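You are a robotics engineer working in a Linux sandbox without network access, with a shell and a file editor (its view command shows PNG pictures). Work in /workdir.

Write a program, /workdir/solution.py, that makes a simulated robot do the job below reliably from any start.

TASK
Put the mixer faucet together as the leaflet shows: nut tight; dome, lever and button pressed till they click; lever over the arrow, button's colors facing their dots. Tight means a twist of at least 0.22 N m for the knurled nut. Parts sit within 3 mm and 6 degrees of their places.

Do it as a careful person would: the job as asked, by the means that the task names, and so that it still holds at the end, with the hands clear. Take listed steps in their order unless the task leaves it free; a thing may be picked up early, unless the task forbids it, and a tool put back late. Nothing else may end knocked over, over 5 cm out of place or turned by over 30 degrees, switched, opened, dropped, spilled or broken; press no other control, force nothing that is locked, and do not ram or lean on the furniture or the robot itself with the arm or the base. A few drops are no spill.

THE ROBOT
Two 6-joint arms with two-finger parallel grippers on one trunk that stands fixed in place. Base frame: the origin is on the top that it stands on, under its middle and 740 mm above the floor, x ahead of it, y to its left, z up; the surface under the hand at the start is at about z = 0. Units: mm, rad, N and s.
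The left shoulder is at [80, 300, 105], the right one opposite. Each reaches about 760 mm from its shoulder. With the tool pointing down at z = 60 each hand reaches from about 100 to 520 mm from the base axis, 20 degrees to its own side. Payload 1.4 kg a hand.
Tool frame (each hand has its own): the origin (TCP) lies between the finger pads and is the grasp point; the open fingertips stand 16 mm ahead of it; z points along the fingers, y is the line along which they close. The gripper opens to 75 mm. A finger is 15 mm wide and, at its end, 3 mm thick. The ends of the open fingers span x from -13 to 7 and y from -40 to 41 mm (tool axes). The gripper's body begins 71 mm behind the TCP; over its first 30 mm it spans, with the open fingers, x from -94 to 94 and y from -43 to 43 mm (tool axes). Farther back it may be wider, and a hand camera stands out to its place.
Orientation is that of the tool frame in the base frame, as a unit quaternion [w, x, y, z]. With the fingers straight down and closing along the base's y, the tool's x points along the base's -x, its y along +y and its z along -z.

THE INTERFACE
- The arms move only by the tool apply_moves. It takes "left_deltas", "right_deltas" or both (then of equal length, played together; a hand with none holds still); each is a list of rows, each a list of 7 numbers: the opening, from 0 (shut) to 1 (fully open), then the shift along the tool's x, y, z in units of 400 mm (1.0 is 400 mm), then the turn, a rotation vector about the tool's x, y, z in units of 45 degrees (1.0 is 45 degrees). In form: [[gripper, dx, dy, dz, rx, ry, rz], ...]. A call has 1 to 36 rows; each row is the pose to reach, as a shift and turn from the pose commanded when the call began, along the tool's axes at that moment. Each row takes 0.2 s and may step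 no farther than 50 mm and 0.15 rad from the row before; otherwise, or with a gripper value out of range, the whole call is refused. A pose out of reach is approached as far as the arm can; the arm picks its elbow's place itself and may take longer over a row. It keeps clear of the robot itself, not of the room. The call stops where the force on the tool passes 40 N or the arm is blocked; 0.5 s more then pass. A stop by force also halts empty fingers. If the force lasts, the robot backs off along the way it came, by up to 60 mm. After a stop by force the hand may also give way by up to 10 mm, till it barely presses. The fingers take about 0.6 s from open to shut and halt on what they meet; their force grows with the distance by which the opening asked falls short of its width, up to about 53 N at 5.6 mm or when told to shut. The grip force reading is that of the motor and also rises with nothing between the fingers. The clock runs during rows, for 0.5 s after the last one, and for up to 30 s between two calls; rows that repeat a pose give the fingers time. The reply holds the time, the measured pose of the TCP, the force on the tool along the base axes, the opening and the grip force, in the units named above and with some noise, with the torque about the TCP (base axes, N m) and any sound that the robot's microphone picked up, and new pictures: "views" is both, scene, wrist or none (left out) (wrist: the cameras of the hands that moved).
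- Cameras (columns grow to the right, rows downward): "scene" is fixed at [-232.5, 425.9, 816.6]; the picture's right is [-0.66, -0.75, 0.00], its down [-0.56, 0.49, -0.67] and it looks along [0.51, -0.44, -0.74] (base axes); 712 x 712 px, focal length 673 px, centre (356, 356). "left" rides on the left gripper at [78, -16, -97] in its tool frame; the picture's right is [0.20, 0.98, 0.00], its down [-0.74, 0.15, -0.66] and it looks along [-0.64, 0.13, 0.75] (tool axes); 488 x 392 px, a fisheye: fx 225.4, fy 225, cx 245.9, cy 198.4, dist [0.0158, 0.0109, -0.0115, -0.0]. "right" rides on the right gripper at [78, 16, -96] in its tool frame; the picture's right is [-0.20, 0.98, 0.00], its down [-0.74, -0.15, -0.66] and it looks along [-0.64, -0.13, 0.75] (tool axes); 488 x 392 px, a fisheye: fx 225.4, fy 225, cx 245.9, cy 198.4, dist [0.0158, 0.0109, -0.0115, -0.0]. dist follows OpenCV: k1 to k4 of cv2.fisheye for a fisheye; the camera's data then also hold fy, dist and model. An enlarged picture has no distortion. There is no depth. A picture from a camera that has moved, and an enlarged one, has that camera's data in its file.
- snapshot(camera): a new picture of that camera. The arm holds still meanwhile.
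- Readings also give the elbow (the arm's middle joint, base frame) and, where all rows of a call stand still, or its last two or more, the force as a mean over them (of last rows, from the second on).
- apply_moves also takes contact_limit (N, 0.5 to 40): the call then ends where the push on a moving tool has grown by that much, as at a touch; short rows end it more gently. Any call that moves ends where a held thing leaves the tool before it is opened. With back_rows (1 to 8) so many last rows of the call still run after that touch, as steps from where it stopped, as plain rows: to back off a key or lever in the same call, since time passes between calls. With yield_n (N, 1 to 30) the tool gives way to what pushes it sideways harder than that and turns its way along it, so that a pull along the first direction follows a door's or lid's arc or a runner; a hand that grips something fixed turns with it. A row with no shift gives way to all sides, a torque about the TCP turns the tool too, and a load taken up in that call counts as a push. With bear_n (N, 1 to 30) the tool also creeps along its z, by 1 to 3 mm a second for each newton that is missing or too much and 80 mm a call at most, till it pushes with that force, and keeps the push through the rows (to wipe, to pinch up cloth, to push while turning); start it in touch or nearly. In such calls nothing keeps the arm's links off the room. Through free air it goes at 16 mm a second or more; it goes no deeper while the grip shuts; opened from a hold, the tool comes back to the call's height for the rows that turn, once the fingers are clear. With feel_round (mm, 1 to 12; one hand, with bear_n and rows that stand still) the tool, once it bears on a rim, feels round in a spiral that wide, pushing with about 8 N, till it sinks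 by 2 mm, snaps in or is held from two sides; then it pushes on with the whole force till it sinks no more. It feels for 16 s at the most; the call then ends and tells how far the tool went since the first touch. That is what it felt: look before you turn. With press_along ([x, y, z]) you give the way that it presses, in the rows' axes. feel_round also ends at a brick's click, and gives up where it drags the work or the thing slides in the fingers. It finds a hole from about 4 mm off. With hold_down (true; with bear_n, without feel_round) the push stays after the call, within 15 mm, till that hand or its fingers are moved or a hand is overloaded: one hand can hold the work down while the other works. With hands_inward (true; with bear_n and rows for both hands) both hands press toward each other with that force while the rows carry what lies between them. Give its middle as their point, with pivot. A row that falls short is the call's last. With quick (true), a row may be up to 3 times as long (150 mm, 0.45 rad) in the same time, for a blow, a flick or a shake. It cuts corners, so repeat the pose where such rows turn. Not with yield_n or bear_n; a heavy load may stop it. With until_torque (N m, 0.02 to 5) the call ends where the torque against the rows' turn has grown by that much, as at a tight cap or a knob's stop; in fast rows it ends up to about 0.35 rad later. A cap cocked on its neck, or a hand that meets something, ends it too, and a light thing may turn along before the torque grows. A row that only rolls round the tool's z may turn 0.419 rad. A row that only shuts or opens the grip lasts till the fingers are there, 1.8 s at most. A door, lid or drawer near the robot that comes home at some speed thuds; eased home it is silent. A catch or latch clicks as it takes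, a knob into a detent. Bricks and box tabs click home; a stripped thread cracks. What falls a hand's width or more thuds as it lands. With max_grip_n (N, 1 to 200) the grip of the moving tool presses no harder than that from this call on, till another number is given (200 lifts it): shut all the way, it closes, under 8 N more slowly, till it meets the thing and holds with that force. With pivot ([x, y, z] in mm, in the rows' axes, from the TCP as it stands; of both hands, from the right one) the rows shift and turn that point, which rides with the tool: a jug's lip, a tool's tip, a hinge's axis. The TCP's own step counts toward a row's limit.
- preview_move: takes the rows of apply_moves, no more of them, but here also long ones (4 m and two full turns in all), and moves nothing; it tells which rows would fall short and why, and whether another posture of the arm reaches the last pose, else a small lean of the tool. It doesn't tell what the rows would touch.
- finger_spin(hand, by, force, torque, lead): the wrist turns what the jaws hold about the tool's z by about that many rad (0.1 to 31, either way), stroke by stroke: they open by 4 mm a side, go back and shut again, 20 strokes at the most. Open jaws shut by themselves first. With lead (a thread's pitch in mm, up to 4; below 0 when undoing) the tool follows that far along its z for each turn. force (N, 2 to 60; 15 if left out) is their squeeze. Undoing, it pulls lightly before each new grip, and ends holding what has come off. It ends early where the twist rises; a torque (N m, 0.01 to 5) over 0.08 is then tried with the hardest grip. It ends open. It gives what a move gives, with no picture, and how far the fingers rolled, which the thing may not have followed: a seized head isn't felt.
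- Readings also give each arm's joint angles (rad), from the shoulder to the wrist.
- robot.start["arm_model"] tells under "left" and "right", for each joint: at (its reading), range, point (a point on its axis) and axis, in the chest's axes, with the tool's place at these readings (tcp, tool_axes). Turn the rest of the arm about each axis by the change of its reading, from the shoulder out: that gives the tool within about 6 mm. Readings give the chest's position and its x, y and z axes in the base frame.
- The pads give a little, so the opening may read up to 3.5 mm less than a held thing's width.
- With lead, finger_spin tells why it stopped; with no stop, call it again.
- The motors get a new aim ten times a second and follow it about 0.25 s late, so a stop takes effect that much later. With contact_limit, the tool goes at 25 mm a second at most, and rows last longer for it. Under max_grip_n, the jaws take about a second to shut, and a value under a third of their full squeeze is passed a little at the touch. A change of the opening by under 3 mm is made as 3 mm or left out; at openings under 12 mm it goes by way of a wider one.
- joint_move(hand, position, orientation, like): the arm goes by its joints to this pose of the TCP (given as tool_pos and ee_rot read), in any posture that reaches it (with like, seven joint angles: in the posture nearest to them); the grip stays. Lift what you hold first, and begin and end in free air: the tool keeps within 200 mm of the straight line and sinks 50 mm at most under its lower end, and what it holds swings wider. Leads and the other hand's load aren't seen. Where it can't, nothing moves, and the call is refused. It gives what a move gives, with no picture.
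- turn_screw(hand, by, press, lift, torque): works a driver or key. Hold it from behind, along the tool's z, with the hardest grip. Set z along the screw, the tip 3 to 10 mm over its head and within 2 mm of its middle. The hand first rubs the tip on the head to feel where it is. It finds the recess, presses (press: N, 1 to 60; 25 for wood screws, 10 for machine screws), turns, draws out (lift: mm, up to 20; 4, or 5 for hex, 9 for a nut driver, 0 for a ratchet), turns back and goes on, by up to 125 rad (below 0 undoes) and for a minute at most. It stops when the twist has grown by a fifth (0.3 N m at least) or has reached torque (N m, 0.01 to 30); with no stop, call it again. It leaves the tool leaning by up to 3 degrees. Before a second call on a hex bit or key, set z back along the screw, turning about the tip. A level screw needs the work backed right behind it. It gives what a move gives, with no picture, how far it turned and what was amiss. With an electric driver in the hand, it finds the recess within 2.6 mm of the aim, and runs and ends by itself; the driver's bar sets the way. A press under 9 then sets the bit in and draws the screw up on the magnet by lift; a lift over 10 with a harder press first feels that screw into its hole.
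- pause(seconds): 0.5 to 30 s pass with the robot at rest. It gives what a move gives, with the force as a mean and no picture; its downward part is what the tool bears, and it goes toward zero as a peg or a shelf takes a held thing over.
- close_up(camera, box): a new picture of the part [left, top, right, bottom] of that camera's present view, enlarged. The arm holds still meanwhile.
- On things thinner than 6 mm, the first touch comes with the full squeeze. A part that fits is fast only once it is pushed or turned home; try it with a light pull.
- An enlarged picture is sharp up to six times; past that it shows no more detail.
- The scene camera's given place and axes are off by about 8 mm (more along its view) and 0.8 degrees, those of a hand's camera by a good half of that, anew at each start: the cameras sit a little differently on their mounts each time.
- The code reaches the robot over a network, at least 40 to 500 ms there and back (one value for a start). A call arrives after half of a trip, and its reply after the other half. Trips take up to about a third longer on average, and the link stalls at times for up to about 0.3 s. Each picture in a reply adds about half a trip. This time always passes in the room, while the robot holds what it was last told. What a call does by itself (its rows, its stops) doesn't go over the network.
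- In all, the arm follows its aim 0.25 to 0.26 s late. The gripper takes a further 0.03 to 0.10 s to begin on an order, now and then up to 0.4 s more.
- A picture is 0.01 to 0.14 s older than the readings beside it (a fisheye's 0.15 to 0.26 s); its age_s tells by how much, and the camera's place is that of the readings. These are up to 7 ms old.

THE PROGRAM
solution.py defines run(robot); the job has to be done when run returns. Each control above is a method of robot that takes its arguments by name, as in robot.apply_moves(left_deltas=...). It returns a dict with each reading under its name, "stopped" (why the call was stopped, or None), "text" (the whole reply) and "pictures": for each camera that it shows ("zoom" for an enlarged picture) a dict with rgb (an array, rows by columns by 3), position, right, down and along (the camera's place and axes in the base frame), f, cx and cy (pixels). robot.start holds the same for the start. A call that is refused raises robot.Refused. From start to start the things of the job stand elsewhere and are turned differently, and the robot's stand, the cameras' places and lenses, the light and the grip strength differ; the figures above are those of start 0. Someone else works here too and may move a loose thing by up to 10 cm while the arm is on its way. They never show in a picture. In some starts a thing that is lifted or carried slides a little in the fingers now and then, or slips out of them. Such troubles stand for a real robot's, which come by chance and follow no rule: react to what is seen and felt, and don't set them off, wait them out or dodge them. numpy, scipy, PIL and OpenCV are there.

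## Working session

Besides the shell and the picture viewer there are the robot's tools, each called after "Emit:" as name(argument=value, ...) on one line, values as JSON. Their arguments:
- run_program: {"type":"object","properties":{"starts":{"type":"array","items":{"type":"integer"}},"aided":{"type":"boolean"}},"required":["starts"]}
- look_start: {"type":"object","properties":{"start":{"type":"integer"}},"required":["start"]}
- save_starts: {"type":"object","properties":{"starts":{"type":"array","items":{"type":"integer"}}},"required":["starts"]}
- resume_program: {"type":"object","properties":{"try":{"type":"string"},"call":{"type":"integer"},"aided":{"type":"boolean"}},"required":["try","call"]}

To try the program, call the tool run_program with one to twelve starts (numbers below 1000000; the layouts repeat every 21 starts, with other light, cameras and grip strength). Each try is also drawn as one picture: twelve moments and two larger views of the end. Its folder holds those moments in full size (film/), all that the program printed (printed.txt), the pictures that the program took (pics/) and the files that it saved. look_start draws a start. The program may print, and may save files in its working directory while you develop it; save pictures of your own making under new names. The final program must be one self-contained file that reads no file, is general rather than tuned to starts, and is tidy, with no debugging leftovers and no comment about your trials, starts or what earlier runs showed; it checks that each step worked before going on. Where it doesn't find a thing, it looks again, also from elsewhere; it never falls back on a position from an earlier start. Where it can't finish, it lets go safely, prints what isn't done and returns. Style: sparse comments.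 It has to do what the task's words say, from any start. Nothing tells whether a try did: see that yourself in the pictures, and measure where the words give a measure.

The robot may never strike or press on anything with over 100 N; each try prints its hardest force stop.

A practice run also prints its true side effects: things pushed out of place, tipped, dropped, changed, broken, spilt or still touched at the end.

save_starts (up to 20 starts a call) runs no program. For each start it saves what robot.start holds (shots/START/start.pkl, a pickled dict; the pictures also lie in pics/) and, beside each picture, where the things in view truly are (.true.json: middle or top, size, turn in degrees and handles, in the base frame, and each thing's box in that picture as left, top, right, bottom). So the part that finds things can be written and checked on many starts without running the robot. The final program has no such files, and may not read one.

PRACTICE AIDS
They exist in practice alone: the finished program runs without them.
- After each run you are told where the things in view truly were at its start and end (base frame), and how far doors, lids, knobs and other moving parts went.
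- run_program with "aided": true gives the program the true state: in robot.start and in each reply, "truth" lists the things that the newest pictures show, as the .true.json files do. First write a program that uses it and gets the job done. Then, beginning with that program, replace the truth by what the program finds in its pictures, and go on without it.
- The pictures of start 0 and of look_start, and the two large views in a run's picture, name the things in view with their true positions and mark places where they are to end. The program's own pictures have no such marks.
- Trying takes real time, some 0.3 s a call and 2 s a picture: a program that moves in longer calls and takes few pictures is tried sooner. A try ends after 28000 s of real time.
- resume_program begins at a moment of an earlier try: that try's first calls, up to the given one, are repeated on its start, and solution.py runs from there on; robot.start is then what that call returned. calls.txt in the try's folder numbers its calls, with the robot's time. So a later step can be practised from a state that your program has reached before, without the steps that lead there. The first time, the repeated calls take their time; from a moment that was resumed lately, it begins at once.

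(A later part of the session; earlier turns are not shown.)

```bash
cd /workdir; cat src/c_vision.py
```

```text
# ---------------------------------------------------------------- pictures

def camera_pose(picture):
    axes = np.c_[picture["right"], picture["down"], picture["along"]]
    return pose(Rotation.from_matrix(axes).as_matrix(), picture["position"])


class View:
    """An undistorted picture with its camera's pose."""

    def __init__(self, picture, camera):
        self.rgb, self.f, self.camera = picture["rgb"], picture["f"], camera
        self.centre = np.array([picture["cx"], picture["cy"]]) - 0.5
        gain = 110 / max(self.rgb.mean(), 30)
        self.smooth = cv2.GaussianBlur(10 * np.sqrt(self.rgb.astype(np.float32) * np.float32(gain) + 8), (0, 0), 1.0)
        self.free = np.ones(self.rgb.shape[:2], np.float32)
        self.edge_maps = {}

    @property
    def eye(self):
        return self.camera[:3, 3]

    def pixel(self, P):
        C = at(inv(self.camera), P)
        return C[..., :2] / np.maximum(C[..., 2:], 1e-3) * self.f + self.centre

    def zoom(self, point):
        """Pixels per mm."""
        return self.f / norm(point - self.eye)

    def slopes(self, P, pivot, ways):
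        """How far the points' pixels move along these ways with a turn about the pivot and a shift."""
        C = at(inv(self.camera), P)
        g = (np.c_[ways, -(ways * C[:, :2]).sum(1) / C[:, 2]] * self.f / C[:, 2:]) @ self.camera[:3, :3].T
        return np.c_[np.cross(P - pivot, g), g]

    def on_plane(self, uv, z):
        way = vector(*np.moveaxis((uv - self.centre) / self.f, -1, 0), 1) @ self.camera[:3, :3].T
        return self.eye + way * ((z - self.eye[2]) / np.minimum(way[..., 2], -1e-3))[..., None]

    def sample(self, image, uv, border=cv2.BORDER_REPLICATE):
        grid = np.clip(uv, -9, 9999).astype(np.float32).reshape(len(uv), -1, 2)
        values = cv2.remap(image, grid, None, cv2.INTER_LINEAR, borderMode=border)
        return values.reshape(uv.shape[:-1] + image.shape[2:])

    def colours(self, P):
        return self.sample(self.rgb, self.pixel(P)).astype(float)

    def likeness(self, colour):
        """How well each pixel has this colour."""
        r, g, b = np.moveaxis(np.log(cv2.GaussianBlur(self.rgb, (0, 0), 1.2) + np.float32(6)), -1, 0)
        return np.exp(-((r - b - colour[0]) / colour[2]) ** 4 - ((g - (r + b) / 2 - colour[1]) / colour[3]) ** 4) * self.free

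    def share(self, likeness, P):
        return self.sample(likeness, self.pixel(P), cv2.BORDER_CONSTANT).mean(-1)

    def shows(self, P):
        return self.sample(self.free, self.pixel(P), cv2.BORDER_CONSTANT) > 0.99

    def blank(self, P):
        """Leaves out the outline of these points."""
        cv2.fillConvexPoly(self.free, cv2.convexHull(np.clip(self.pixel(P), -20000, 20000).astype(np.int32)), 0)

    def outline(self, shape, T, screens):
        """The shape's edges that this view should show, and their share of all."""
        P, t = shape.edges(at(inv(T), self.eye))
        seen = np.ones(len(P), bool)
        for screen in screens:
            seen &= ~screen.hides(at(T, P), self.eye)
        seen &= self.shows(at(T, P))
        return P[seen], t[seen], seen.mean()

    def find_edges(self, P, t, reach):
        """Searches across each edge: gives its normals, offsets (px) and weights."""
        uv = self.pixel(P)
        way = unit(self.pixel(P + 0.01 * t) - uv)
        normal = np.c_[-way[:, 1], way[:, 0]]
        k = np.arange(-int(reach) - 2, int(reach) + 3)
        spots = uv[:, None] + normal[:, None] * k[:, None]
        profile = sum(self.sample(self.smooth, spots + s * way[:, None]) for s in (-2, 0, 2)) / 3
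        g = norm(profile[:, 2:] - profile[:, :-2], axis=-1) / 2
        a, b, c, k = g[:, :-2], g[:, 1:-1], g[:, 2:], k[2:-2]
        peak = (b >= a) & (b > c) & (b > 0.8)
        best = (peak * np.sqrt(b) * np.exp(-(k / reach) ** 2)).argmax(1)
        pick = np.arange(len(P)), best
        offset = k[best] + 0.5 * (a - c)[pick] / np.minimum((a - 2 * b + c)[pick], -1e-6)
        weight = peak[pick] * np.minimum(b[pick] / 3, 1)
        return normal, np.where(weight > 0, offset, 0), weight

    def edge_map(self, slack):
        """For eight directions, how clearly an edge runs that way within so many pixels."""
        if slack not in self.edge_maps:
            gx, gy = (cv2.Sobel(self.smooth, -1, *order, scale=1 / 8) for order in ((1, 0), (0, 1)))
            doubled = (gy * gy - gx * gx).sum(-1) - 2j * (gx * gy).sum(-1)
            strength = np.clip((np.sqrt(abs(doubled)) - 0.6) / 3, 0, 1) * self.free
            disc = cv2.getStructuringElement(cv2.MORPH_ELLIPSE, (2 * (slack // 2) + 1,) * 2)
            maps = np.array([cv2.GaussianBlur(cv2.dilate(np.float32(strength * np.cos(np.angle(doubled) / 2 - a) ** 12), disc),
                                              (0, 0), 0.3 + slack / 3) for a in np.arange(8) * np.pi / 8])
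            maps = np.where(self.free > 0, maps - 0.7 * np.roll(maps, 4, 0), 0.1)
            self.edge_maps[slack] = np.pad(maps, ((0, 0), (1, 1), (1, 1)), constant_values=0.1).astype(np.float32)
        return self.edge_maps[slack]

    def rate(self, shape, poses, slack, count=96):
        """How well the picture's edges bear out each pose, to within slack mm."""
        C = (inv(self.camera) @ poses).astype(np.float32)
        R, origin = C[:, :3, :3], C[:, None, :3, 3]
        P, t = shape.sketch(-(origin @ R)[:, 0], count) @ R.swapaxes(1, 2)
        P += origin
        flat = P[..., :2] / np.maximum(P[..., 2:], 1)
        way = t[..., :2] - flat * t[..., 2:]
        maps = self.edge_map(int(np.clip(slack * self.zoom(poses[len(poses) // 2, :3, 3]), 1, 24)))
        u, v = np.moveaxis(np.clip(flat * np.float32(self.f) + np.float32(self.centre + 1.5), 0, len(maps[0]) - 1).astype(int), -1, 0)
        return maps[np.rint(np.arctan2(way[..., 1], way[..., 0]) * np.float32(8 / np.pi)).astype(int) % 8, v, u].mean(1)

    def solve(self, T, P, uv, firmness=0.0):
        """The pose, near T, that puts the points P on the pixels uv; also their misses."""
        x = np.zeros(6)
        prior = firmness * np.diag(1 / np.repeat([0.07, 15], 3) ** 2) + 1e-9 * np.eye(6)
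        for scale in (30, 10, 4, 2, 1, 0.7, 0.5, 0.5):
            W = at(T, P)
            miss = uv - self.pixel(W)
            J = np.vstack([self.slopes(W, W.mean(0), np.tile(axis, (len(P), 1))) for axis in np.eye(2)])
            w = np.tile(1 / (1 + (norm(miss, axis=1) / scale) ** 2), 2) if len(P) > 8 else np.ones(len(J))
            step = np.linalg.solve((J.T * w) @ J + prior, (J.T * w) @ miss.T.ravel() - prior @ x)
            x, T = x + step, about(W.mean(0), twist(step)) @ T
        return T, uv - self.pixel(at(T, P))


def fit(views, shape, T, doubt, reaches=(2, 1.5, 1, 0.7, 0.5), screens=()):
    """Draws a shape's edges onto those in the views. Doubt: how far off T's turns and shifts may be. Gives pose and score."""
    prior, moved = np.diag(10 / np.square(doubt)), np.zeros(6)
    for i, reach in enumerate(reaches):
        if i % 3 == 0:
            outlines = [(view, *view.outline(shape, T, screens)) for view in views]
            outlines = [(view, P, t) for view, P, t, share in outlines if len(P) > 12 and share > 0.15]
            if not outlines:
                return T, 0.0
        rows = []
        for view, P, t in outlines:
            pixels = max(reach * view.zoom(T[:3, 3]), 2)
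            normal, offset, weight = view.find_edges(at(T, P), t @ T[:3, :3].T, pixels)
            rows.append((view.slopes(at(T, P), T[:3, 3], normal), offset, weight, np.full(len(P), pixels)))
        J, offset, weight, pixels = map(np.concatenate, zip(*rows))
        step = np.zeros(6)
        for sharpness in (1, 2, 3):
            w = weight / (1 + ((offset - J @ step) * sharpness / pixels) ** 2) ** 2
            step = np.linalg.solve((J.T * w) @ J + prior, (J.T * w) @ offset - prior @ moved)
        moved, T = moved + step, about(T[:3, 3], twist(step)) @ T
    return T, float(np.mean(weight * np.exp(-2 * ((offset - J @ step) / pixels) ** 2)))


def refine(views, shape, guesses, doubt, slacks=(3, 1.5, 0.8), screens=()):
    """Searches round the guessed poses, ever more finely, and fits the best. Gives pose and score."""
    dice, poses = np.random.default_rng(0), np.reshape(guesses, (-1, 4, 4))
    for i, slack in enumerate(slacks):
        steps = twist((dice.normal(size=(3000, 6)) * doubt * 0.4 ** i).T)
        steps[:len(poses)] = np.eye(4)
        poses = poses[np.arange(3000) % len(poses)]
        pivots = shift(*at(poses, shape.middle).T)
        poses = pivots @ steps @ inv(pivots) @ poses
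        poses = poses[np.argsort(-sum(view.rate(shape, poses, slack) for view in views))[:40]]
    return max((fit(views, shape, T, doubt, screens=screens) for T in poses[[0, 2, 6]]), key=lambda result: result[1])


def spot_block(view):
    """The block's pose from its two dots and its arrow, or None."""
    hue, sat, val = cv2.split(cv2.cvtColor(cv2.GaussianBlur(view.rgb, (0, 0), 0.8), cv2.COLOR_RGB2HSV))
    hues = ((hue < 8) | (hue > 168), (hue > 100) & (hue < 132), (hue > 16) & (hue < 36))
    islands = [[], [], []]
    for colour, found in zip(hues, islands):
        for floor in (120, 170):
            _, _, stats, middles = cv2.connectedComponentsWithStats(np.uint8(colour & (sat > floor) & (val > 40)))
            for stat, uv in zip(stats[1:], middles[1:]):
                if stat[4] < 12:
                    continue
                p, *near = view.on_plane(uv + [[0, 0], [1, 0], [0, 1]], SLAB)
                area = stat[4] * norm(np.cross(*(near - p)))
                if 100 < area < 600 and stat[4] > 0.3 * stat[2] * stat[3] and norm(p) < 800:
                    found.append((uv, p))
    best, least = None, 0.25
    for marks in itertools.product(*islands):
        red, blue, arrow = (complex(*p[:2]) for _, p in marks)
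        scale = (red - blue) / complex(*(MARKS[0] - MARKS[1])[:2])
        miss = abs(arrow - (red + blue) / 2 - scale * (MARKS[2, 0] - MARKS[0, 0])) / 60 + abs(abs(scale) - 1) / 2
        if miss < least:
            origin = (red + blue) / 2 - scale * MARKS[0, 0]
            best, least = (shift(origin.real, origin.imag, 0) @ turn(0, 0, np.angle(scale)), marks), miss
    return None if best is None else view.solve(best[0], MARKS, np.array([uv for uv, _ in best[1]]), 1.0)[0]


class Granite:
    """A map of the block's speckled top, made from this run's pictures; it gives the block's pose exactly."""
    SCALE = 2.5
    GRID = np.stack(np.meshgrid(np.arange(-80, 80, 1 / SCALE), np.arange(-100, 100, 1 / SCALE), [SLAB],
                                indexing="ij"), -1)[:, :, 0]

    def __init__(self, views, poses):
        self.map, self.known = self.flatten(views[0], poses[0])
        pairs = [self.pairs(v, T, 24) for v, T in zip(views, poses)]
        usable = [(v, T, p) for v, T, p in zip(views, poses, pairs) if len(p[0]) > 25]
        if len(usable) < 4:
            raise Trouble("the block is not seen well enough")
        dots = np.median([[self.dot(v, v.solve(T, *p)[0], mark) for mark in MARKS[:2]] for v, T, p in usable], 0)

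        def warp(P, h):
            """Takes skew and perspective out of the map, and keeps the dots in their places."""
            z, (red, blue), marks = (Q[:, 0] + 1j * Q[:, 1] for Q in (P, dots, MARKS))
            z, red, blue = ((w + complex(*h[:2]) * w.conj()) / (1 + (h[2] * w.real + h[3] * w.imag) / 50) for w in (z, red, blue))
            z = marks[0] + (z - red) * (marks[1] - marks[0]) / (blue - red)
            return vector(z.real, z.imag, SLAB)

        h = least_squares(lambda h: np.concatenate([v.solve(T, warp(P, h), uv)[1].ravel() for v, T, (P, uv) in usable]),
                          np.zeros(4), loss="soft_l1", f_scale=0.3, max_nfev=12).x
        flats = [self.flatten(v, v.solve(T, warp(P, h), uv)[0]) for v, T, (P, uv) in usable]
        self.known = np.sum([ok for _, ok in flats], 0) > 0
        self.map = np.ma.median(np.ma.array([f for f, _ in flats], mask=[~ok for _, ok in flats]), 0).filled(0).astype(np.float32)

    def dot(self, view, T, mark):
        colour = view.colours(at(T, self.GRID))
        away = norm(self.GRID - mark, axis=-1)
        tint = colour[..., 0] - colour[..., 2]
        inner, outer = np.median(tint[away < 5]), np.median(tint[(away > 11) & (away < 14)])
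        return self.GRID[((tint - outer) / (inner - outer) > 0.5) & (away < 12)].mean(0)

    def flatten(self, view, T):
        way = unit(at(inv(T), view.eye) - self.GRID)
        along = np.clip(-(self.GRID * way)[..., :2].sum(-1) / np.maximum((way[..., :2] ** 2).sum(-1), 1e-6), 0, 95 / way[..., 2])
        clear = norm((self.GRID + along[..., None] * way)[..., :2], axis=-1) > 24
        ok = clear & view.shows(at(T, self.GRID)) & (abs(self.GRID[..., :2]) < [63, 83]).all(-1)
        flat = view.sample(view.rgb.astype(np.float32).mean(-1), view.pixel(at(T, self.GRID)))
        mean = cv2.GaussianBlur(flat, (0, 0), 8)
        return (flat - mean) / (mean + 10), ok

    def pairs(self, view, T, reach, half=13):
        """Map points and the pixels at which the view shows them."""
        flat, ok = self.flatten(view, T)
        usable = cv2.erode(np.uint8(ok & self.known), np.ones((2 * half + 1,) * 2, np.uint8))
        edge, points, moved = half + reach, [], []
        for i, j in itertools.product(*(range(edge, n - edge, 18) for n in flat.shape)):
            if not usable[i, j]:
                continue
            c = cv2.matchTemplate(flat[i - edge:i + edge + 1, j - edge:j + edge + 1],
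                                  self.map[i - half:i + half + 1, j - half:j + half + 1], cv2.TM_CCOEFF_NORMED)
            a, b = np.unravel_index(c.argmax(), c.shape)
            if c[a, b] > 0.65 and 0 < min(a, b) and max(a, b) < 2 * reach:
                fine = [0.5 * (u - w) / min(u - 2 * v + w, -1e-6) for u, v, w in (c[a - 1:a + 2, b], c[a, b - 1:b + 2])]
                points.append(self.GRID[i, j])
                moved.append(self.GRID[i, j] + np.r_[np.add([a, b], fine) - reach, 0] / self.SCALE)
        return np.reshape(points, (-1, 3)), view.pixel(at(T, np.reshape(moved, (-1, 3))))

    def track(self, view, T=np.eye(4)):
        """The block's pose, or None."""
        for reach in (28, 6):
            P, uv = self.pairs(view, T, reach)
            if len(P) < 20:
                return None
            T, miss = view.solve(T, P, uv)
        good = P[norm(miss, axis=1) < 0.7]
        return T if len(good) >= 20 and np.linalg.eigvalsh(np.cov(good[:, :2].T))[0] > 40 else None


def button_turn(views, T):
    """The button's pose, turned so that its red half lies toward its +y."""
    angles = rad(np.arange(0, 360, 3))
    spots = np.concatenate([vector(r * np.cos(angles), r * np.sin(angles), 12.45) for r in (3, 4, 5)])
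    for _ in range(2):
        colours = np.mean([view.colours(at(T, spots)) for view in views], 0)
        tint = (colours[:, 0] - colours[:, 2]) / (colours[:, 0] + colours[:, 2] + 20)
        red = np.clip((tint - np.mean(np.percentile(tint, [20, 80]))) * 8, -1, 1) @ spots
        T = T @ turn(0, 0, np.arctan2(red[1], red[0]) - np.pi / 2)
    return T


def lug_turn(view, T):
    """The cartridge's pose, turned so that its white lug and its square stem fit the picture."""
    poses = T @ turn(0, 0, rad(np.arange(0, 360, 3)))
    lug = at(poses, vector(-19.5, [-2, 0, 2], 35.4))
    hidden = CARTRIDGE.hides(at(inv(T), lug[:, 1]) + 1.5 * UP, at(inv(T), view.eye))
    white = np.where(hidden, 0.4, view.share(view.likeness(PALE), lug))
    return poses[np.argmax(view.rate(CARTRIDGE, poses, 0.8) + 0.3 * white)]


def sightings(view, part, known, dice):
    """The likeliest places of a loose part in a view: for each a rating and some poses."""
    like = view.likeness(part.colour)
    scale = view.zoom(view.on_plane(np.full(2, len(like) / 2), 0))
    like *= np.clip(3.5 - 5 * cv2.blur(like, (int(90 * scale) | 1,) * 2), 0, 1)
    for thing in known:
        for uv in view.pixel(at(thing.pose, np.r_[thing.shape.skin, thing.shape.flesh])).clip(-99, 999):
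            cv2.circle(like, uv.astype(int).tolist(), int(6 * scale), 0, -1)
    uv = np.argwhere(cv2.erode(like, np.ones((3, 3))) > 0.5)[:, ::-1]
    spots = view.on_plane(uv, 20)
    uv = uv[((spots[:, :2] > TABLE[0]) & (spots[:, :2] < TABLE[1])).all(1) & (norm(spots - view.eye, axis=1) < 520)]
    if len(uv) < 10:
        return []
    n, likely = min(30000, len(uv) * (2 + 10 * part.keyed)), []
    for rest in part.rests:
        poses = part.resting(0, 0, dice.uniform(0, 2 * np.pi, n), FLOOR, rest)
        anchors = at(poses, dice.choice(part.shape.flesh, (n, 1)))[:, 0]
        poses = shift(*(view.on_plane(dice.choice(uv, n), anchors[:, 2]) - anchors).T) @ poses
        rating = view.rate(part.shape, poses, 5, 24) + 0.3 * view.share(like, at(poses, part.shape.flesh[:10]))
        likely.append(poses[np.argsort(-rating)[:500]])
    poses = np.concatenate(likely)
    share = view.share(like, at(poses, part.shape.flesh))
    rating = (view.rate(part.shape, poses, 4) + 0.3 * share) * (share > 0.12)
    middles, found = at(poses, part.shape.middle), []
    while len(found) < 3 and rating.max() > 0.4:
        rivals = rating * (norm(middles - middles[rating.argmax()], axis=1) < 25)
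        found.append((rating.max(), poses[np.argsort(-rivals)[:min(12, np.count_nonzero(rivals))]]))
        rating = rating - rivals
    return found


def spot_trays(views):
    grid = np.stack(np.meshgrid(*map(np.arange, *TABLE, (5, 5)), [FLOOR]), -1).reshape(-1, 3)
    votes = sum((view.share(view.likeness(SLATE), grid[:, None]) - 0.4) * view.shows(grid) for view in views)
    trays = []
    for side, shape in zip((1, -1), TRAYS):
        blue = grid[(votes > 0) & (side * grid[:, 1] > 0)]
        if len(blue) > 600:
            way = np.linalg.eigh(np.cov(blue[:, :2].T))[1][:, 0]
            guess = shift(*blue.mean(0)[:2], 0) @ turn(0, 0, np.arctan(way[1] / way[0]))
            T, _ = refine(views, shape, guess, [0.001, 0.001, 0.1, 12, 12, 0.2], (16, 8, 4))
            trays.append(Thing("tray", shape, T))
    return trays
```

```bash
cd /workdir; cat src/d_arm.py
```

```text
# ---------------------------------------------------------------- the arms

DEBUG = False
LOW = np.array([-2.583, -1.536, 0.035, -1.536, 0.035, -2.059])
HIGH = np.array([3.019, 2.059, 3.054, 1.536, 3.107, 2.059])
WRIST_TO_TCP = np.array([44, 0, 166.3])
SAG = rad([0, 0.06, 0.14, 0.2, 0.75, 0.5])
STIFFNESS = np.array([85, 85, 85, 10, 10, 10])


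def links(side, q):
    """The frames of the six joints and of the tool; side is 1 for the left arm, -1 for the right."""
    q = np.moveaxis(q, -1, 0)
    steps = (shift(60, 300 * side, 105) @ turn(0, 0, -side * q[0]),
             shift(20, 0, 0) @ turn(0, q[1], 0),
             shift(0, 0, 264) @ turn(0, q[2] - np.pi / 2, 0),
             shift(245, 0, 60) @ turn(0, q[3] - np.pi / 2, 0),
             shift(0, 0, -74) @ turn(side * (q[4] - np.pi / 2), 0, 0),
             turn(0, 0, side * q[5]),
             np.diag([-1, 1, -1, 1]) @ shift(*WRIST_TO_TCP))
    return np.array(list(itertools.accumulate(steps, np.matmul)))


def joints(side, T):
    """Joint angles for tool poses; nan where the arm is too short."""
    x, y, z = np.moveaxis(at(T, -WRIST_TO_TCP) - [60, 300 * side, 105], -1, 0)
    azimuth = np.arctan2(y, x)
    R = turn(0, 0, -azimuth) @ T
    pitch = np.arctan2(R[..., 0, 2], -R[..., 2, 2])
    yaw = np.arcsin(np.clip(R[..., 1, 2], -1, 1))
    r, z = np.hypot(x, y) - 20 - 74 * np.sin(pitch), z + 74 * np.cos(pitch)
    c = (264 ** 2 + r * r + z * z - 245 ** 2 - 60 ** 2) / (2 * 264 * np.hypot(r, z))
    upper = np.pi / 2 - np.arctan2(z, r) - np.arccos(np.where(abs(c) < 0.995, c, np.nan))
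    fore = np.pi / 2 - np.arctan2(z - 264 * np.cos(upper), r - 264 * np.sin(upper)) + np.arctan2(60, 245)
    back = turn(0, -pitch, 0).swapaxes(-1, -2) @ R
    roll = np.arctan2(back[..., 0, 1], -back[..., 0, 0])
    return vector(-azimuth * side, upper, fore - upper, np.pi - pitch - fore, np.pi / 2 + side * yaw, -side * roll)


def levers(side, frames, point, force):
    """The torque (N m) that a force at a point puts on each joint."""
    axes = np.array([s * F[..., :3, i] for F, i, s in zip(frames, (2, 1, 1, 1, 0, 2), (-side, 1, 1, 1, side, side))])
    return np.moveaxis((np.cross(point - frames[:6, ..., :3, 3], force) * axes).sum(-1), 0, -1) / 1000


def weight(side, q):
    frames = links(side, np.nan_to_num(q))
    masses = ((1, [0, 0, 132], 12), (2, [122, 0, 30], 9), (3, [0, 0, -37], 4), (5, [-5, 0, -60], 10))
    return sum(levers(side, frames, at(frames[i], p), -m * UP) * (np.arange(6) <= i) for i, p, m in masses)


def room(q):
    """How far the joints are from their stops."""
    return np.nan_to_num(np.minimum(q - LOW, HIGH - q).min(-1), nan=-1.0)


def finger(width, side):
    """Points on both faces of a finger, in the tool's frame."""
    points = []
    for z in (16, 11, 5, -3, -12, -22, -33, -45, -56):
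        back, thickness = np.interp(z, [-58, -52, -39, 16], [-96, -80, -58, -6]), np.interp(z, [-55, -10, 16], [24, 7, 3])
        for x in np.linspace(back, 6.5, int((6.5 - back) / (4 + (16 - z) / 7)) + 1):
            points += [(x, side * (width / 2 + y), z) for y in (0, thickness)]
    return np.array(points)


def hand(width, side):
    """Balls (x, y, z, radius) that make up a hand."""
    fingers = np.r_[finger(width, 1), finger(width, -1)]
    palm = [(x, y, -73, 15) for x in np.linspace(-81, -7, 5) for y in np.linspace(-1, 1, 5) * max(28, width / 2 + 9)]
    motor = [(-44, 0, z, 33) for z in (-110, -140, -170, -200)]
    camera = [(x, -16 * side * x / 84, -108, 12) for x in (10, 32, 54)] + [(84, -16 * side, -104, 22)]
    return np.r_[np.c_[fingers, np.zeros(len(fingers))], palm, motor, camera]


class Arm:
    """One arm. Its poses are true ones in the block's frame: the readings, put right by calibration."""

    def __init__(self, robot, name):
        self.robot, self.name, self.side = robot, name, 1 if name == "left" else -1
        self.lens = {k: v for k, v in robot.start["pictures"][name].items() if k != "rgb"}
        self.offsets, self.sag, self.stand = np.zeros(6), SAG, np.eye(4)
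        self.read(robot.start)
        self.aim = self.motors.copy()
        self.given_mount = inv(links(self.side, self.motors)[-1]) @ camera_pose(self.lens)
        self.mount = self.given_mount
        self.opening, self.lead, self.load, self.hold = self.width, np.zeros(6), None, None
        self.snapped = False

    def read(self, reply):
        self.reply = reply
        angles = np.delete(reply[self.name + "_joint angles"], 2)
        q = joints(self.side, pose(links(self.side, angles)[-1, :3, :3], reply[self.name + "_tool_pos"]))
        self.motors = q if abs(q - angles).max() < 0.02 else angles
        self.width = reply[self.name + "_grip_width"]
        self.force = np.array(reply[self.name + "_ft_force"])

    def listen(self, reply):
        self.snapped |= any(line.startswith("heard") and ("snap" in line or "click" in line) for line in reply["text"].splitlines())

    def frames(self, motors):
        return self.stand @ links(self.side, motors + self.offsets + self.sag * weight(self.side, motors))

    def tool_at(self, motors):
        return self.frames(motors)[-1]

    @property
    def tool(self):
        return self.tool_at(self.motors)

    @property
    def carried(self):
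        return self.tool @ self.hold

    @property
    def base(self):
        return at(self.stand, [60, 300 * self.side, 0])

    def motors_for(self, T):
        q = joints(self.side, inv(self.stand) @ T) - self.offsets
        return q - self.sag * weight(self.side, q)

    def azimuth(self, point):
        return np.arctan2(point[1] - self.base[1], point[0] - self.base[0])

    def parking(self):
        azimuth = max(0.6 * self.side, np.arcsin(np.clip((WALL + 135 - self.base[1]) / 230, -1, 0.3)))
        return self.motors_for(shift(*self.base) @ turn(0, 0, azimuth) @ shift(230, 0, 240) @ leaning(0, rad(25)))

    def play(self, aims, **options):
        """Runs through joint aims. Gives why the robot stopped, or None."""
        aims = np.array(aims)
        for i in range(0, len(aims), 36):
            steps = inv(links(self.side, self.aim)[-1]) @ links(self.side, aims[i:i + 36])[-1]
            rows = np.c_[np.full(len(steps), min(self.opening / 75, 1.0)), steps[:, :3, 3] / 400, rotvec(steps) / (np.pi / 4)]
            try:
                self.read(self.robot.apply_moves(**{self.name + "_deltas": rows.tolist()}, **options))
            except self.robot.Refused as refusal:
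                raise Trouble(f"the {self.name} arm refused a move: {refusal}") from refusal
            self.aim = aims[i:i + 36][-1]
            self.listen(self.reply)
            if self.load and self.width < self.load.width - 7:
                part = self.unload()
                part.lose()
                self.slacken()
                raise Trouble(f"the {part.name} slipped out")
            if self.reply["stopped"]:
                self.slacken()
                break
        return self.reply["stopped"]

    def slacken(self):
        self.aim, self.lead = self.motors.copy(), np.zeros(6)

    def unload(self):
        part, self.load.pose, self.load = self.load, self.carried, None
        return part

    def go(self, aims):
        """A move through free air."""
        stop = self.play(aims)
        if stop:
            raise Trouble(f"the {self.name} arm stopped: {stop}")
        self.aim = np.clip(self.aim, self.motors - 0.03, self.motors + 0.03)
        self.lead = self.aim - self.motors

    def grip(self, opening, **options):
        self.opening = opening
        return self.play([self.aim] * 2, **options)

    def trace(self, poses, push=0.0, **options):
        """Runs through tool poses, allowing for the joints' friction and bearing down with this force."""
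        poses = np.reshape(poses, (-1, 4, 4))
        q = self.motors_for(poses)
        if room(q).min() < 0:
            raise Trouble(f"out of the {self.name} arm's reach")
        path = [self.aim]
        for aim in q + self.lead + levers(self.side, self.frames(q), poses[:, :3, 3], -push * UP) / STIFFNESS:
            path += self.swing(path[-1], aim)
        return self.play(path[1:] + path[-1:], **options)

    def creep(self, T):
        """A step that also makes up for what the last one fell short."""
        if self.trace(T):
            raise Trouble(f"the {self.name} hand met something")
        self.lead = np.clip(self.aim - self.motors, -0.04, 0.04)

    def descend(self, T, point, tolerance):
        """Brings a point of the tool down to its place in ever shorter steps, so that the joints do not reverse."""
        tries = 4
        for _ in range(24):
            miss = at(self.tool, point) - at(T, point)
            centred = norm(miss[:2]) < tolerance
            if DEBUG: print("     ", miss, self.force)
            if miss[2] < tolerance:
                tries -= 1
                if centred or not tries:
                    return miss
            self.creep(raised(T, max(0.55 * miss[2] - (tolerance if centred else 0.2), min(miss[2] - 0.2, 0))))
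        raise Trouble(f"the {self.name} hand does not get down")

    def rise(self, height):
        """Straight up, as far as the arm reaches."""
        aims = self.motors_for(between(self.tool, raised(self.tool, height), 10))
        path = [self.aim]
        for aim in itertools.takewhile(lambda q: room(q) > 0, aims):
            path += self.swing(path[-1], aim)
        self.go(path)

    def swing(self, a, b):
        """Joint aims from a to b, in steps that a row may take."""
        for n in itertools.count(int(abs(b - a).max() / 0.1) + 1):
            aims = a + np.outer(0.5 - 0.5 * np.cos(np.linspace(0, np.pi, n + 1)), b - a)
            tools = links(self.side, aims)[-1]
            steps = inv(tools[:-1]) @ tools[1:]
            if norm(steps[:, :3, 3], axis=1).max() < 40 and norm(rotvec(steps), axis=1).max() < 0.13:
                return list(aims[1:])

    def fisheye(self, C):
        r = np.maximum(np.hypot(C[..., 0], C[..., 1]), 1e-9)
        a = np.arctan2(r, C[..., 2])
        a = a * np.polyval([*self.lens["dist"][::-1], 1], np.minimum(a * a, 2))
        return C[..., :2] * (a / r)[..., None] * [self.lens["f"], self.lens["fy"]] + [self.lens["cx"], self.lens["cy"]]

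    def look(self, points, margin=6):
        """An enlarged picture that holds these points."""
        uv = self.fisheye(at(inv(self.tool @ self.mount), points))
        low = np.clip(uv.min(0) - margin, [30, 0], [420, 300])
        high = np.clip(uv.max(0) + margin, low + 30, [458, 340])
        reply = self.robot.close_up(camera=self.name, box=[int(v) for v in (*low, *high)])
        self.listen(reply)
        picture = reply["pictures"]["zoom"]
        motors = joints(self.side, camera_pose(picture) @ inv(self.given_mount))
        self.motors = motors if np.isfinite(motors).all() else self.motors
        view = View(picture, self.tool @ self.mount)
        view.motors = self.motors
        for side in (1, -1):
            view.blank(at(self.tool, finger(self.width - 2, side) * [1.05, 1.03, 1.05]))
        return view

    def calibrate(self, views, blocks):
        """Fits joint offsets, sag, camera mount and stand to the block's poses in these views."""
        motors, cameras = np.array([v.motors for v in views]), inv(blocks) @ np.array([v.camera for v in views])
        spread = np.r_[[0.015] * 3, [0.04] * 3, [0.007] * 3, [4] * 3, [0.03] * 3, [20] * 3, SAG * 0.4 + 1e-5]
        stand, base = self.stand, self.base

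        def misses(x):
            self.offsets, self.mount = x[:6], self.given_mount @ twist(x[6:12])
            self.stand, self.sag = about(base, twist(x[12:18])) @ stand, SAG + x[18:]
            D = inv(cameras) @ self.tool_at(motors) @ self.mount
            return np.r_[D[:, :3, 3].ravel(), 250 * rotvec(D).ravel(), 0.5 * x / spread]

        x = least_squares(misses, np.zeros(len(spread)), x_scale=spread, loss="soft_l1").x
        return np.sqrt(np.mean(misses(x)[:3 * len(motors)] ** 2))
```

```bash
cd /workdir; cat src/e_cell.py
```

```text
# ---------------------------------------------------------------- planning

LIFT, MARGIN = 70.0, 22.0
UNSEEN = 130.0  # how high a thing that is not yet found may stand


def grasps(part):
    """Tool poses in the part's frame, and what speaks against each."""
    rank, azimuth, lean = np.reshape(np.meshgrid(range(len(part.grips)), rad(range(0, 360, 10)), rad(range(-34, 80, 7))), (3, -1))
    poses = shift(part.grip_x, 0, 0) @ fingertips(azimuth, lean, 8 * lean - 6.5 * np.sign(lean), np.take(part.grips, rank.astype(int)))
    balls = hand(part.width + 4, 0)
    free = (part.shape.distance(at(poses, balls[:, :3]), balls[:, 3] + 5) - balls[:, 3]).min(1) > 0.5
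    return poses[free], (0.6 * rank + ((lean - rad(20)) / rad(25)) ** 2)[free]


class Cell:
    """What stands where, and how the arms get round it."""

    def __init__(self, arms):
        self.arms, self.parts, self.trays = arms, kit(), []
        self.block = Thing("block", BLOCK, np.eye(4))
        self.dice = np.random.default_rng(0)

    def other(self, arm):
        return self.arms[arm is self.arms[0]]

    def things(self, skip=None):
        held = [arm.load for arm in self.arms]
        return [self.block] + self.trays + [p for p in self.parts if p.pose is not None and p not in held and p is not skip]

    def floor(self, points):
        inside = [(abs(at(inv(tray.pose), points) - tray.shape.middle) < tray.shape.half)[..., :2].all(-1) for tray in self.trays]
        return FLOOR * np.any(inside + [np.zeros(points.shape[:-1], bool)], axis=0)

    def distances(self, arm, points, radii, skip=None, parked=True):
        """Least distances of sets of balls to the leaflet's zone, the robot, each thing and the wall."""
        other = self.other(arm)
        frames = other.frames(other.parking() if parked and not other.load else other.motors)
        solids = [(LEAFLET_ZONE, np.eye(4)), (MAST, arm.stand), (PLINTH, shift(*arm.base)), (PLINTH, shift(*other.base)),
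                  (UPPER_ARM, frames[1]), (FOREARM, frames[2]), (HAND, frames[-1])]
        solids += [(thing.shape, thing.pose) for thing in self.things(skip)]
        return np.stack([shape.gap(T, points, radii) for shape, T in solids] + [(points[..., 1] - radii - WALL).min(-1)], -1)

    def gaps(self, arm, motors, opening, skip=None, parked=True):
        """As distances, for the arm and its load; then to its own upper arm and to the table. The fingers close on skip."""
        frames, balls = arm.frames(motors), hand(opening, arm.side)
        if skip:
            closed = hand(skip.width, arm.side)
            balls = np.r_[balls, closed[closed[:, 2] > -40]]
        if arm.load and arm.load is not skip:
            balls = np.r_[balls, np.pad(at(arm.hold, arm.load.shape.skin), ((0, 0), (0, 1)))]
        points, radii = at(frames[-1], balls[:, :3]), balls[:, 3]
        links_ = np.concatenate([at(frames[2], np.linspace([0, 0, 30], [245, 0, 60], 5)), frames[4][..., None, :3, 3]], -2)
        rest = self.distances(arm, np.concatenate([points, links_], -2), np.r_[radii, [42] * 6], skip, parked)
        ground = FLOOR if all(part.pose is not None for part in self.parts) else UNSEEN
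        height = points[..., 2] - radii - ground + np.interp(balls[:, 2], [-30, 16], [0, 12])
        return np.concatenate([rest, vector(UPPER_ARM.gap(frames[1], points, radii), height.min(-1))], -1)

    def effort(self, arm, part, poses, grips, rises):
        """What speaks against each grasp on the part in each pose, with the hand coming from above; inf if it cannot."""
        tools = poses[:, None] @ grips
        floor = np.minimum(at(poses, part.shape.skin)[..., 2].min(-1), FLOOR + 1)
        tips = at(tools, np.array(list(itertools.product((-6, 6), (-part.width / 2, part.width / 2), [16]))))
        motors = arm.motors_for(raised(tools[:, :, None], rises))
        slack = room(motors).min(-1)
        ok = (slack > 0.06) & (tips[..., 2].min(-1) > floor[:, None] - 1)
        cost = np.full(ok.shape, np.inf)
        if ok.any():
            balls = hand(part.opening, arm.side)
            own = part.shape.gap(poses[ok.nonzero()[0], None], at(arm.tool_at(motors[ok]), balls[:, :3]), balls[:, 3])
            gaps = np.c_[self.gaps(arm, motors[ok], part.opening, part).min(1), own.min(1)]
            risk = 6 * np.exp(-np.maximum(gaps[:, 1:], 0) / 2.2).sum(1) + np.maximum(10 - gaps[:, 0], 0) / 12
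            cost[ok] = np.where(gaps[:, 1:].min(1) > 0.5, risk + 1.5 * np.exp((0.06 - slack[ok]) / 0.1), np.inf)
        return cost

    def choose(self, part, poses, grips, dislike):
        """The arm and grasp that suit the part in all these poses, or None."""
        costs = [self.effort(arm, part, poses, grips, np.array([0, 35, LIFT])).max(0) + dislike
                 + norm(arm.base - part.pose[:3, 3]) / 200 + self.dice.uniform(0, 0.2, len(grips)) for arm in self.arms]
        index, grip = np.unravel_index(np.argmin(costs), np.shape(costs))
        return (self.arms[index], grips[grip]) if np.isfinite(costs).any() else None

    def free_spots(self, part):
        """Poses in which the part could be set down."""
        grid = np.stack(np.meshgrid(np.arange(-170, 70, 15), np.arange(-420, 421, 15), [0]), -1).reshape(-1, 3)
        grid = grid[self.distances(self.arms[0], grid[:, None] + 9 * UP, np.array([40]), part).min(-1) > 5]
        wishes = np.array([part.pose[:3, 3], [-125, 0, 0], [-40, 140, 0], [-40, -140, 0]])
        spots = grid[np.unique(norm(grid[:, None] - wishes, axis=-1).argmin(0))]
        yaws = rad(range(0, 360, 20))
        poses = part.resting(*spots.T[:2, :, None], yaws, self.floor(spots)[:, None], part.rests[0]).reshape(-1, 4, 4)
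        return poses[self.distances(self.arms[0], at(poses, part.shape.skin), np.zeros(1), part).min(-1) > 12]

    def plan(self, part, *wishes):
        """Gives the arm and grasp that move the part, and its next pose: one of the targets, or a stop on the way."""
        plans = []
        for rank, spare in enumerate(SPARES):
            part.opening = part.width + spare
            cost, *plan = self.cheapest(part, *wishes)
            plans.append((cost + 2.5 * rank, part.opening, plan))
            if cost < 6:
                break
        self.cost, part.opening, plan = min(plans, key=lambda p: p[0])
        if not np.isfinite(self.cost):
            raise Trouble(f"no hand can move the {part.name}")
        return plan

    def cheapest(self, part, targets, penalties, above):
        grips, dislike = grasps(part)
        rises, heights = np.array([0, 12, 35, LIFT]), np.array([0, 15, above / 2, above])
        holds = [(arm, inv(arm.hold)[None], np.zeros(1)) for arm in self.arms if arm.load]
        for arm in () if holds else self.arms:
            pick = self.effort(arm, part, part.pose[None], grips, rises)[0] + dislike
            pick += sum(5 * np.exp(-(norm(rotvec(inv(T) @ part.pose @ grips), axis=1) / 0.3) ** 2) for T in part.failed_grasps)
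            if not part.keyed:
                pick = self.best_of_a_kind(grips, pick)
            order = np.argsort(pick)[:np.isfinite(pick).sum()]
            holds += [(arm, grips[order], pick[order])] * (len(order) > 0)
        plans = [(np.inf,)]

        def consider(poses, rises, extra, count=None):
            for arm, options, pick in holds:
                total = self.effort(arm, part, poses, options[:count], rises) + pick[:count] + extra[:, None]
                k, g = np.unravel_index(total.argmin(), total.shape)
                plans.append((total[k, g], arm, options[g], poses[k]))

        consider(targets, heights, penalties)
        if min(p[0] for p in plans) > 7:
            stops, onward = self.free_spots(part), []
            some = np.flatnonzero((dislike < 1.2) & (part.keyed or abs(grips[:, 1, 1] - 1) < 1e-6))
            for arm in self.arms:
                place = (self.effort(arm, part, targets, grips[some], heights) + penalties[:, None]).min(0) + dislike[some]
                best = np.argsort(place)[:16]
                onward.append((self.effort(arm, part, stops, grips[some[best]], rises) + place[best]).min(1))
            consider(stops, rises, np.minimum(*onward).clip(None, 30) + 1 + 4 * any(arm.load for arm in self.arms), 24)
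        return min(plans, key=lambda p: p[0])

    @staticmethod
    def best_of_a_kind(grips, cost):
        """Of grasps that differ only by a turn about the part's axis, keeps the cheapest."""
        order = np.argsort(cost)
        kept = np.full(len(cost), np.inf)
        first = order[np.unique(grips[order, 2].round(3), axis=0, return_index=True)[1]]
        kept[first] = cost[first]
        return kept

    def viewpoint(self, arm, point, distance, elevation, radius, skip=None):
        """What speaks against the best place for looking at a point, and its joint angles."""
        azimuth, lean, roll, up, across, far = self.dice.uniform([-2.6, -0.6, -0.5, 0.42, -0.3, 0.95], [2.6, 1.2, 0.5, 0.62, 0.3, 1.4], (2500, 6)).T
        cameras = leaning(arm.azimuth(point) + azimuth, lean) @ turn(roll, 0, 0) @ arm.mount
        ways = (cameras[:, :3, :3] @ unit(vector(across, -up, 1))[..., None])[..., 0]
        cameras[:, :3, 3] = point - ways * (distance * far)[:, None]
        motors = arm.motors_for(cameras @ inv(arm.mount))
        cost = 4 * abs(np.arcsin(-ways[:, 2]) - elevation) + 4 * (far - 1) + 0.25 * norm(motors - arm.motors, axis=1) + abs(across)
        best = np.argsort(np.where(room(motors) > 0.1, cost, np.inf))[:250]
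        best = best[room(motors[best]) > 0.1]
        if not len(best):
            return np.inf, None
        along = np.linspace(0.1, 0.8, 15)
        rays = cameras[best, None, :3, 3] + ways[best, None] * (distance * far[best, None] * along)[..., None]
        sight = np.minimum(self.distances(arm, rays, radius * along, skip)[:, 1:].min(1),
                           UPPER_ARM.gap(arm.frames(motors[best])[1], rays, radius * along))
        cost = cost[best] + np.maximum(-sight, 0) / radius * 4 + np.where(self.gaps(arm, motors[best], arm.opening).min(1) > MARGIN, 0, np.inf)
        return cost.min(), motors[best[cost.argmin()]]

    def route(self, arm, goal):
        """Joint angles to pass on the way to the goal."""
        if room(goal) < 0:
            raise Trouble(f"out of the {arm.name} arm's reach")
        opening = max(arm.opening, arm.width)
        ends = np.array([arm.motors, goal])
        end_gaps, end_tools = self.gaps(arm, ends, opening, parked=False), arm.tool_at(ends)
        lifts = np.clip(arm.motors_for(raised(end_tools[:, None], np.array([30, 75]))), LOW + 0.05, HIGH - 0.05)

        def clear(a, b):
            motors = np.linspace(a, b, int(norm((b - a) * [40, 40, 30, 20, 20, 10])) + 3)
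            away = norm(arm.tool_at(motors)[:, None, :3, 3] - end_tools[:, :3, 3], axis=-1)
            need = np.minimum((end_gaps - 3 + 0.1 * away[..., None]).min(1), margin)
            return (self.gaps(arm, motors, opening, parked=False) >= need).all()

        for margin in (MARGIN, MARGIN / 2, 4):
            starts, goals = ([end] + [q for q in high if room(q) > 0 and clear(end, q)] for end, high in zip(ends, lifts))
            for a, b in itertools.product(starts, goals):
                if clear(a, b):
                    return [a, b, goal]
            share, spread = self.dice.uniform(-0.15, 1.15, (2, 600, 1)).clip(0, 1)
            vias = a + share * (b - a) + spread * (self.dice.normal(size=(600, 6)) * 0.4 + [0, -0.4, -0.1, 0, 0, 0])
            vias = vias[room(vias) > 0.1]
            vias = vias[self.gaps(arm, vias, opening, parked=False).min(1) > margin + 5]
            early, late = [], []
            for via in vias[np.argsort(norm((vias[:, None] - ends) * [2, 2, 2, 1, 1, 0.5], axis=-1).sum(1))][:80]:
                leaves, arrives = clear(a, via), clear(via, b)
                if leaves and arrives:
                    return [a, via, b, goal]
                early += [via] * int(leaves)
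                late += [via] * int(arrives)
            for first, second in itertools.product(early[:8], late[:8]):
                if clear(first, second):
                    return [a, first, second, b, goal]
        raise Trouble(f"the {arm.name} arm finds no way")
```

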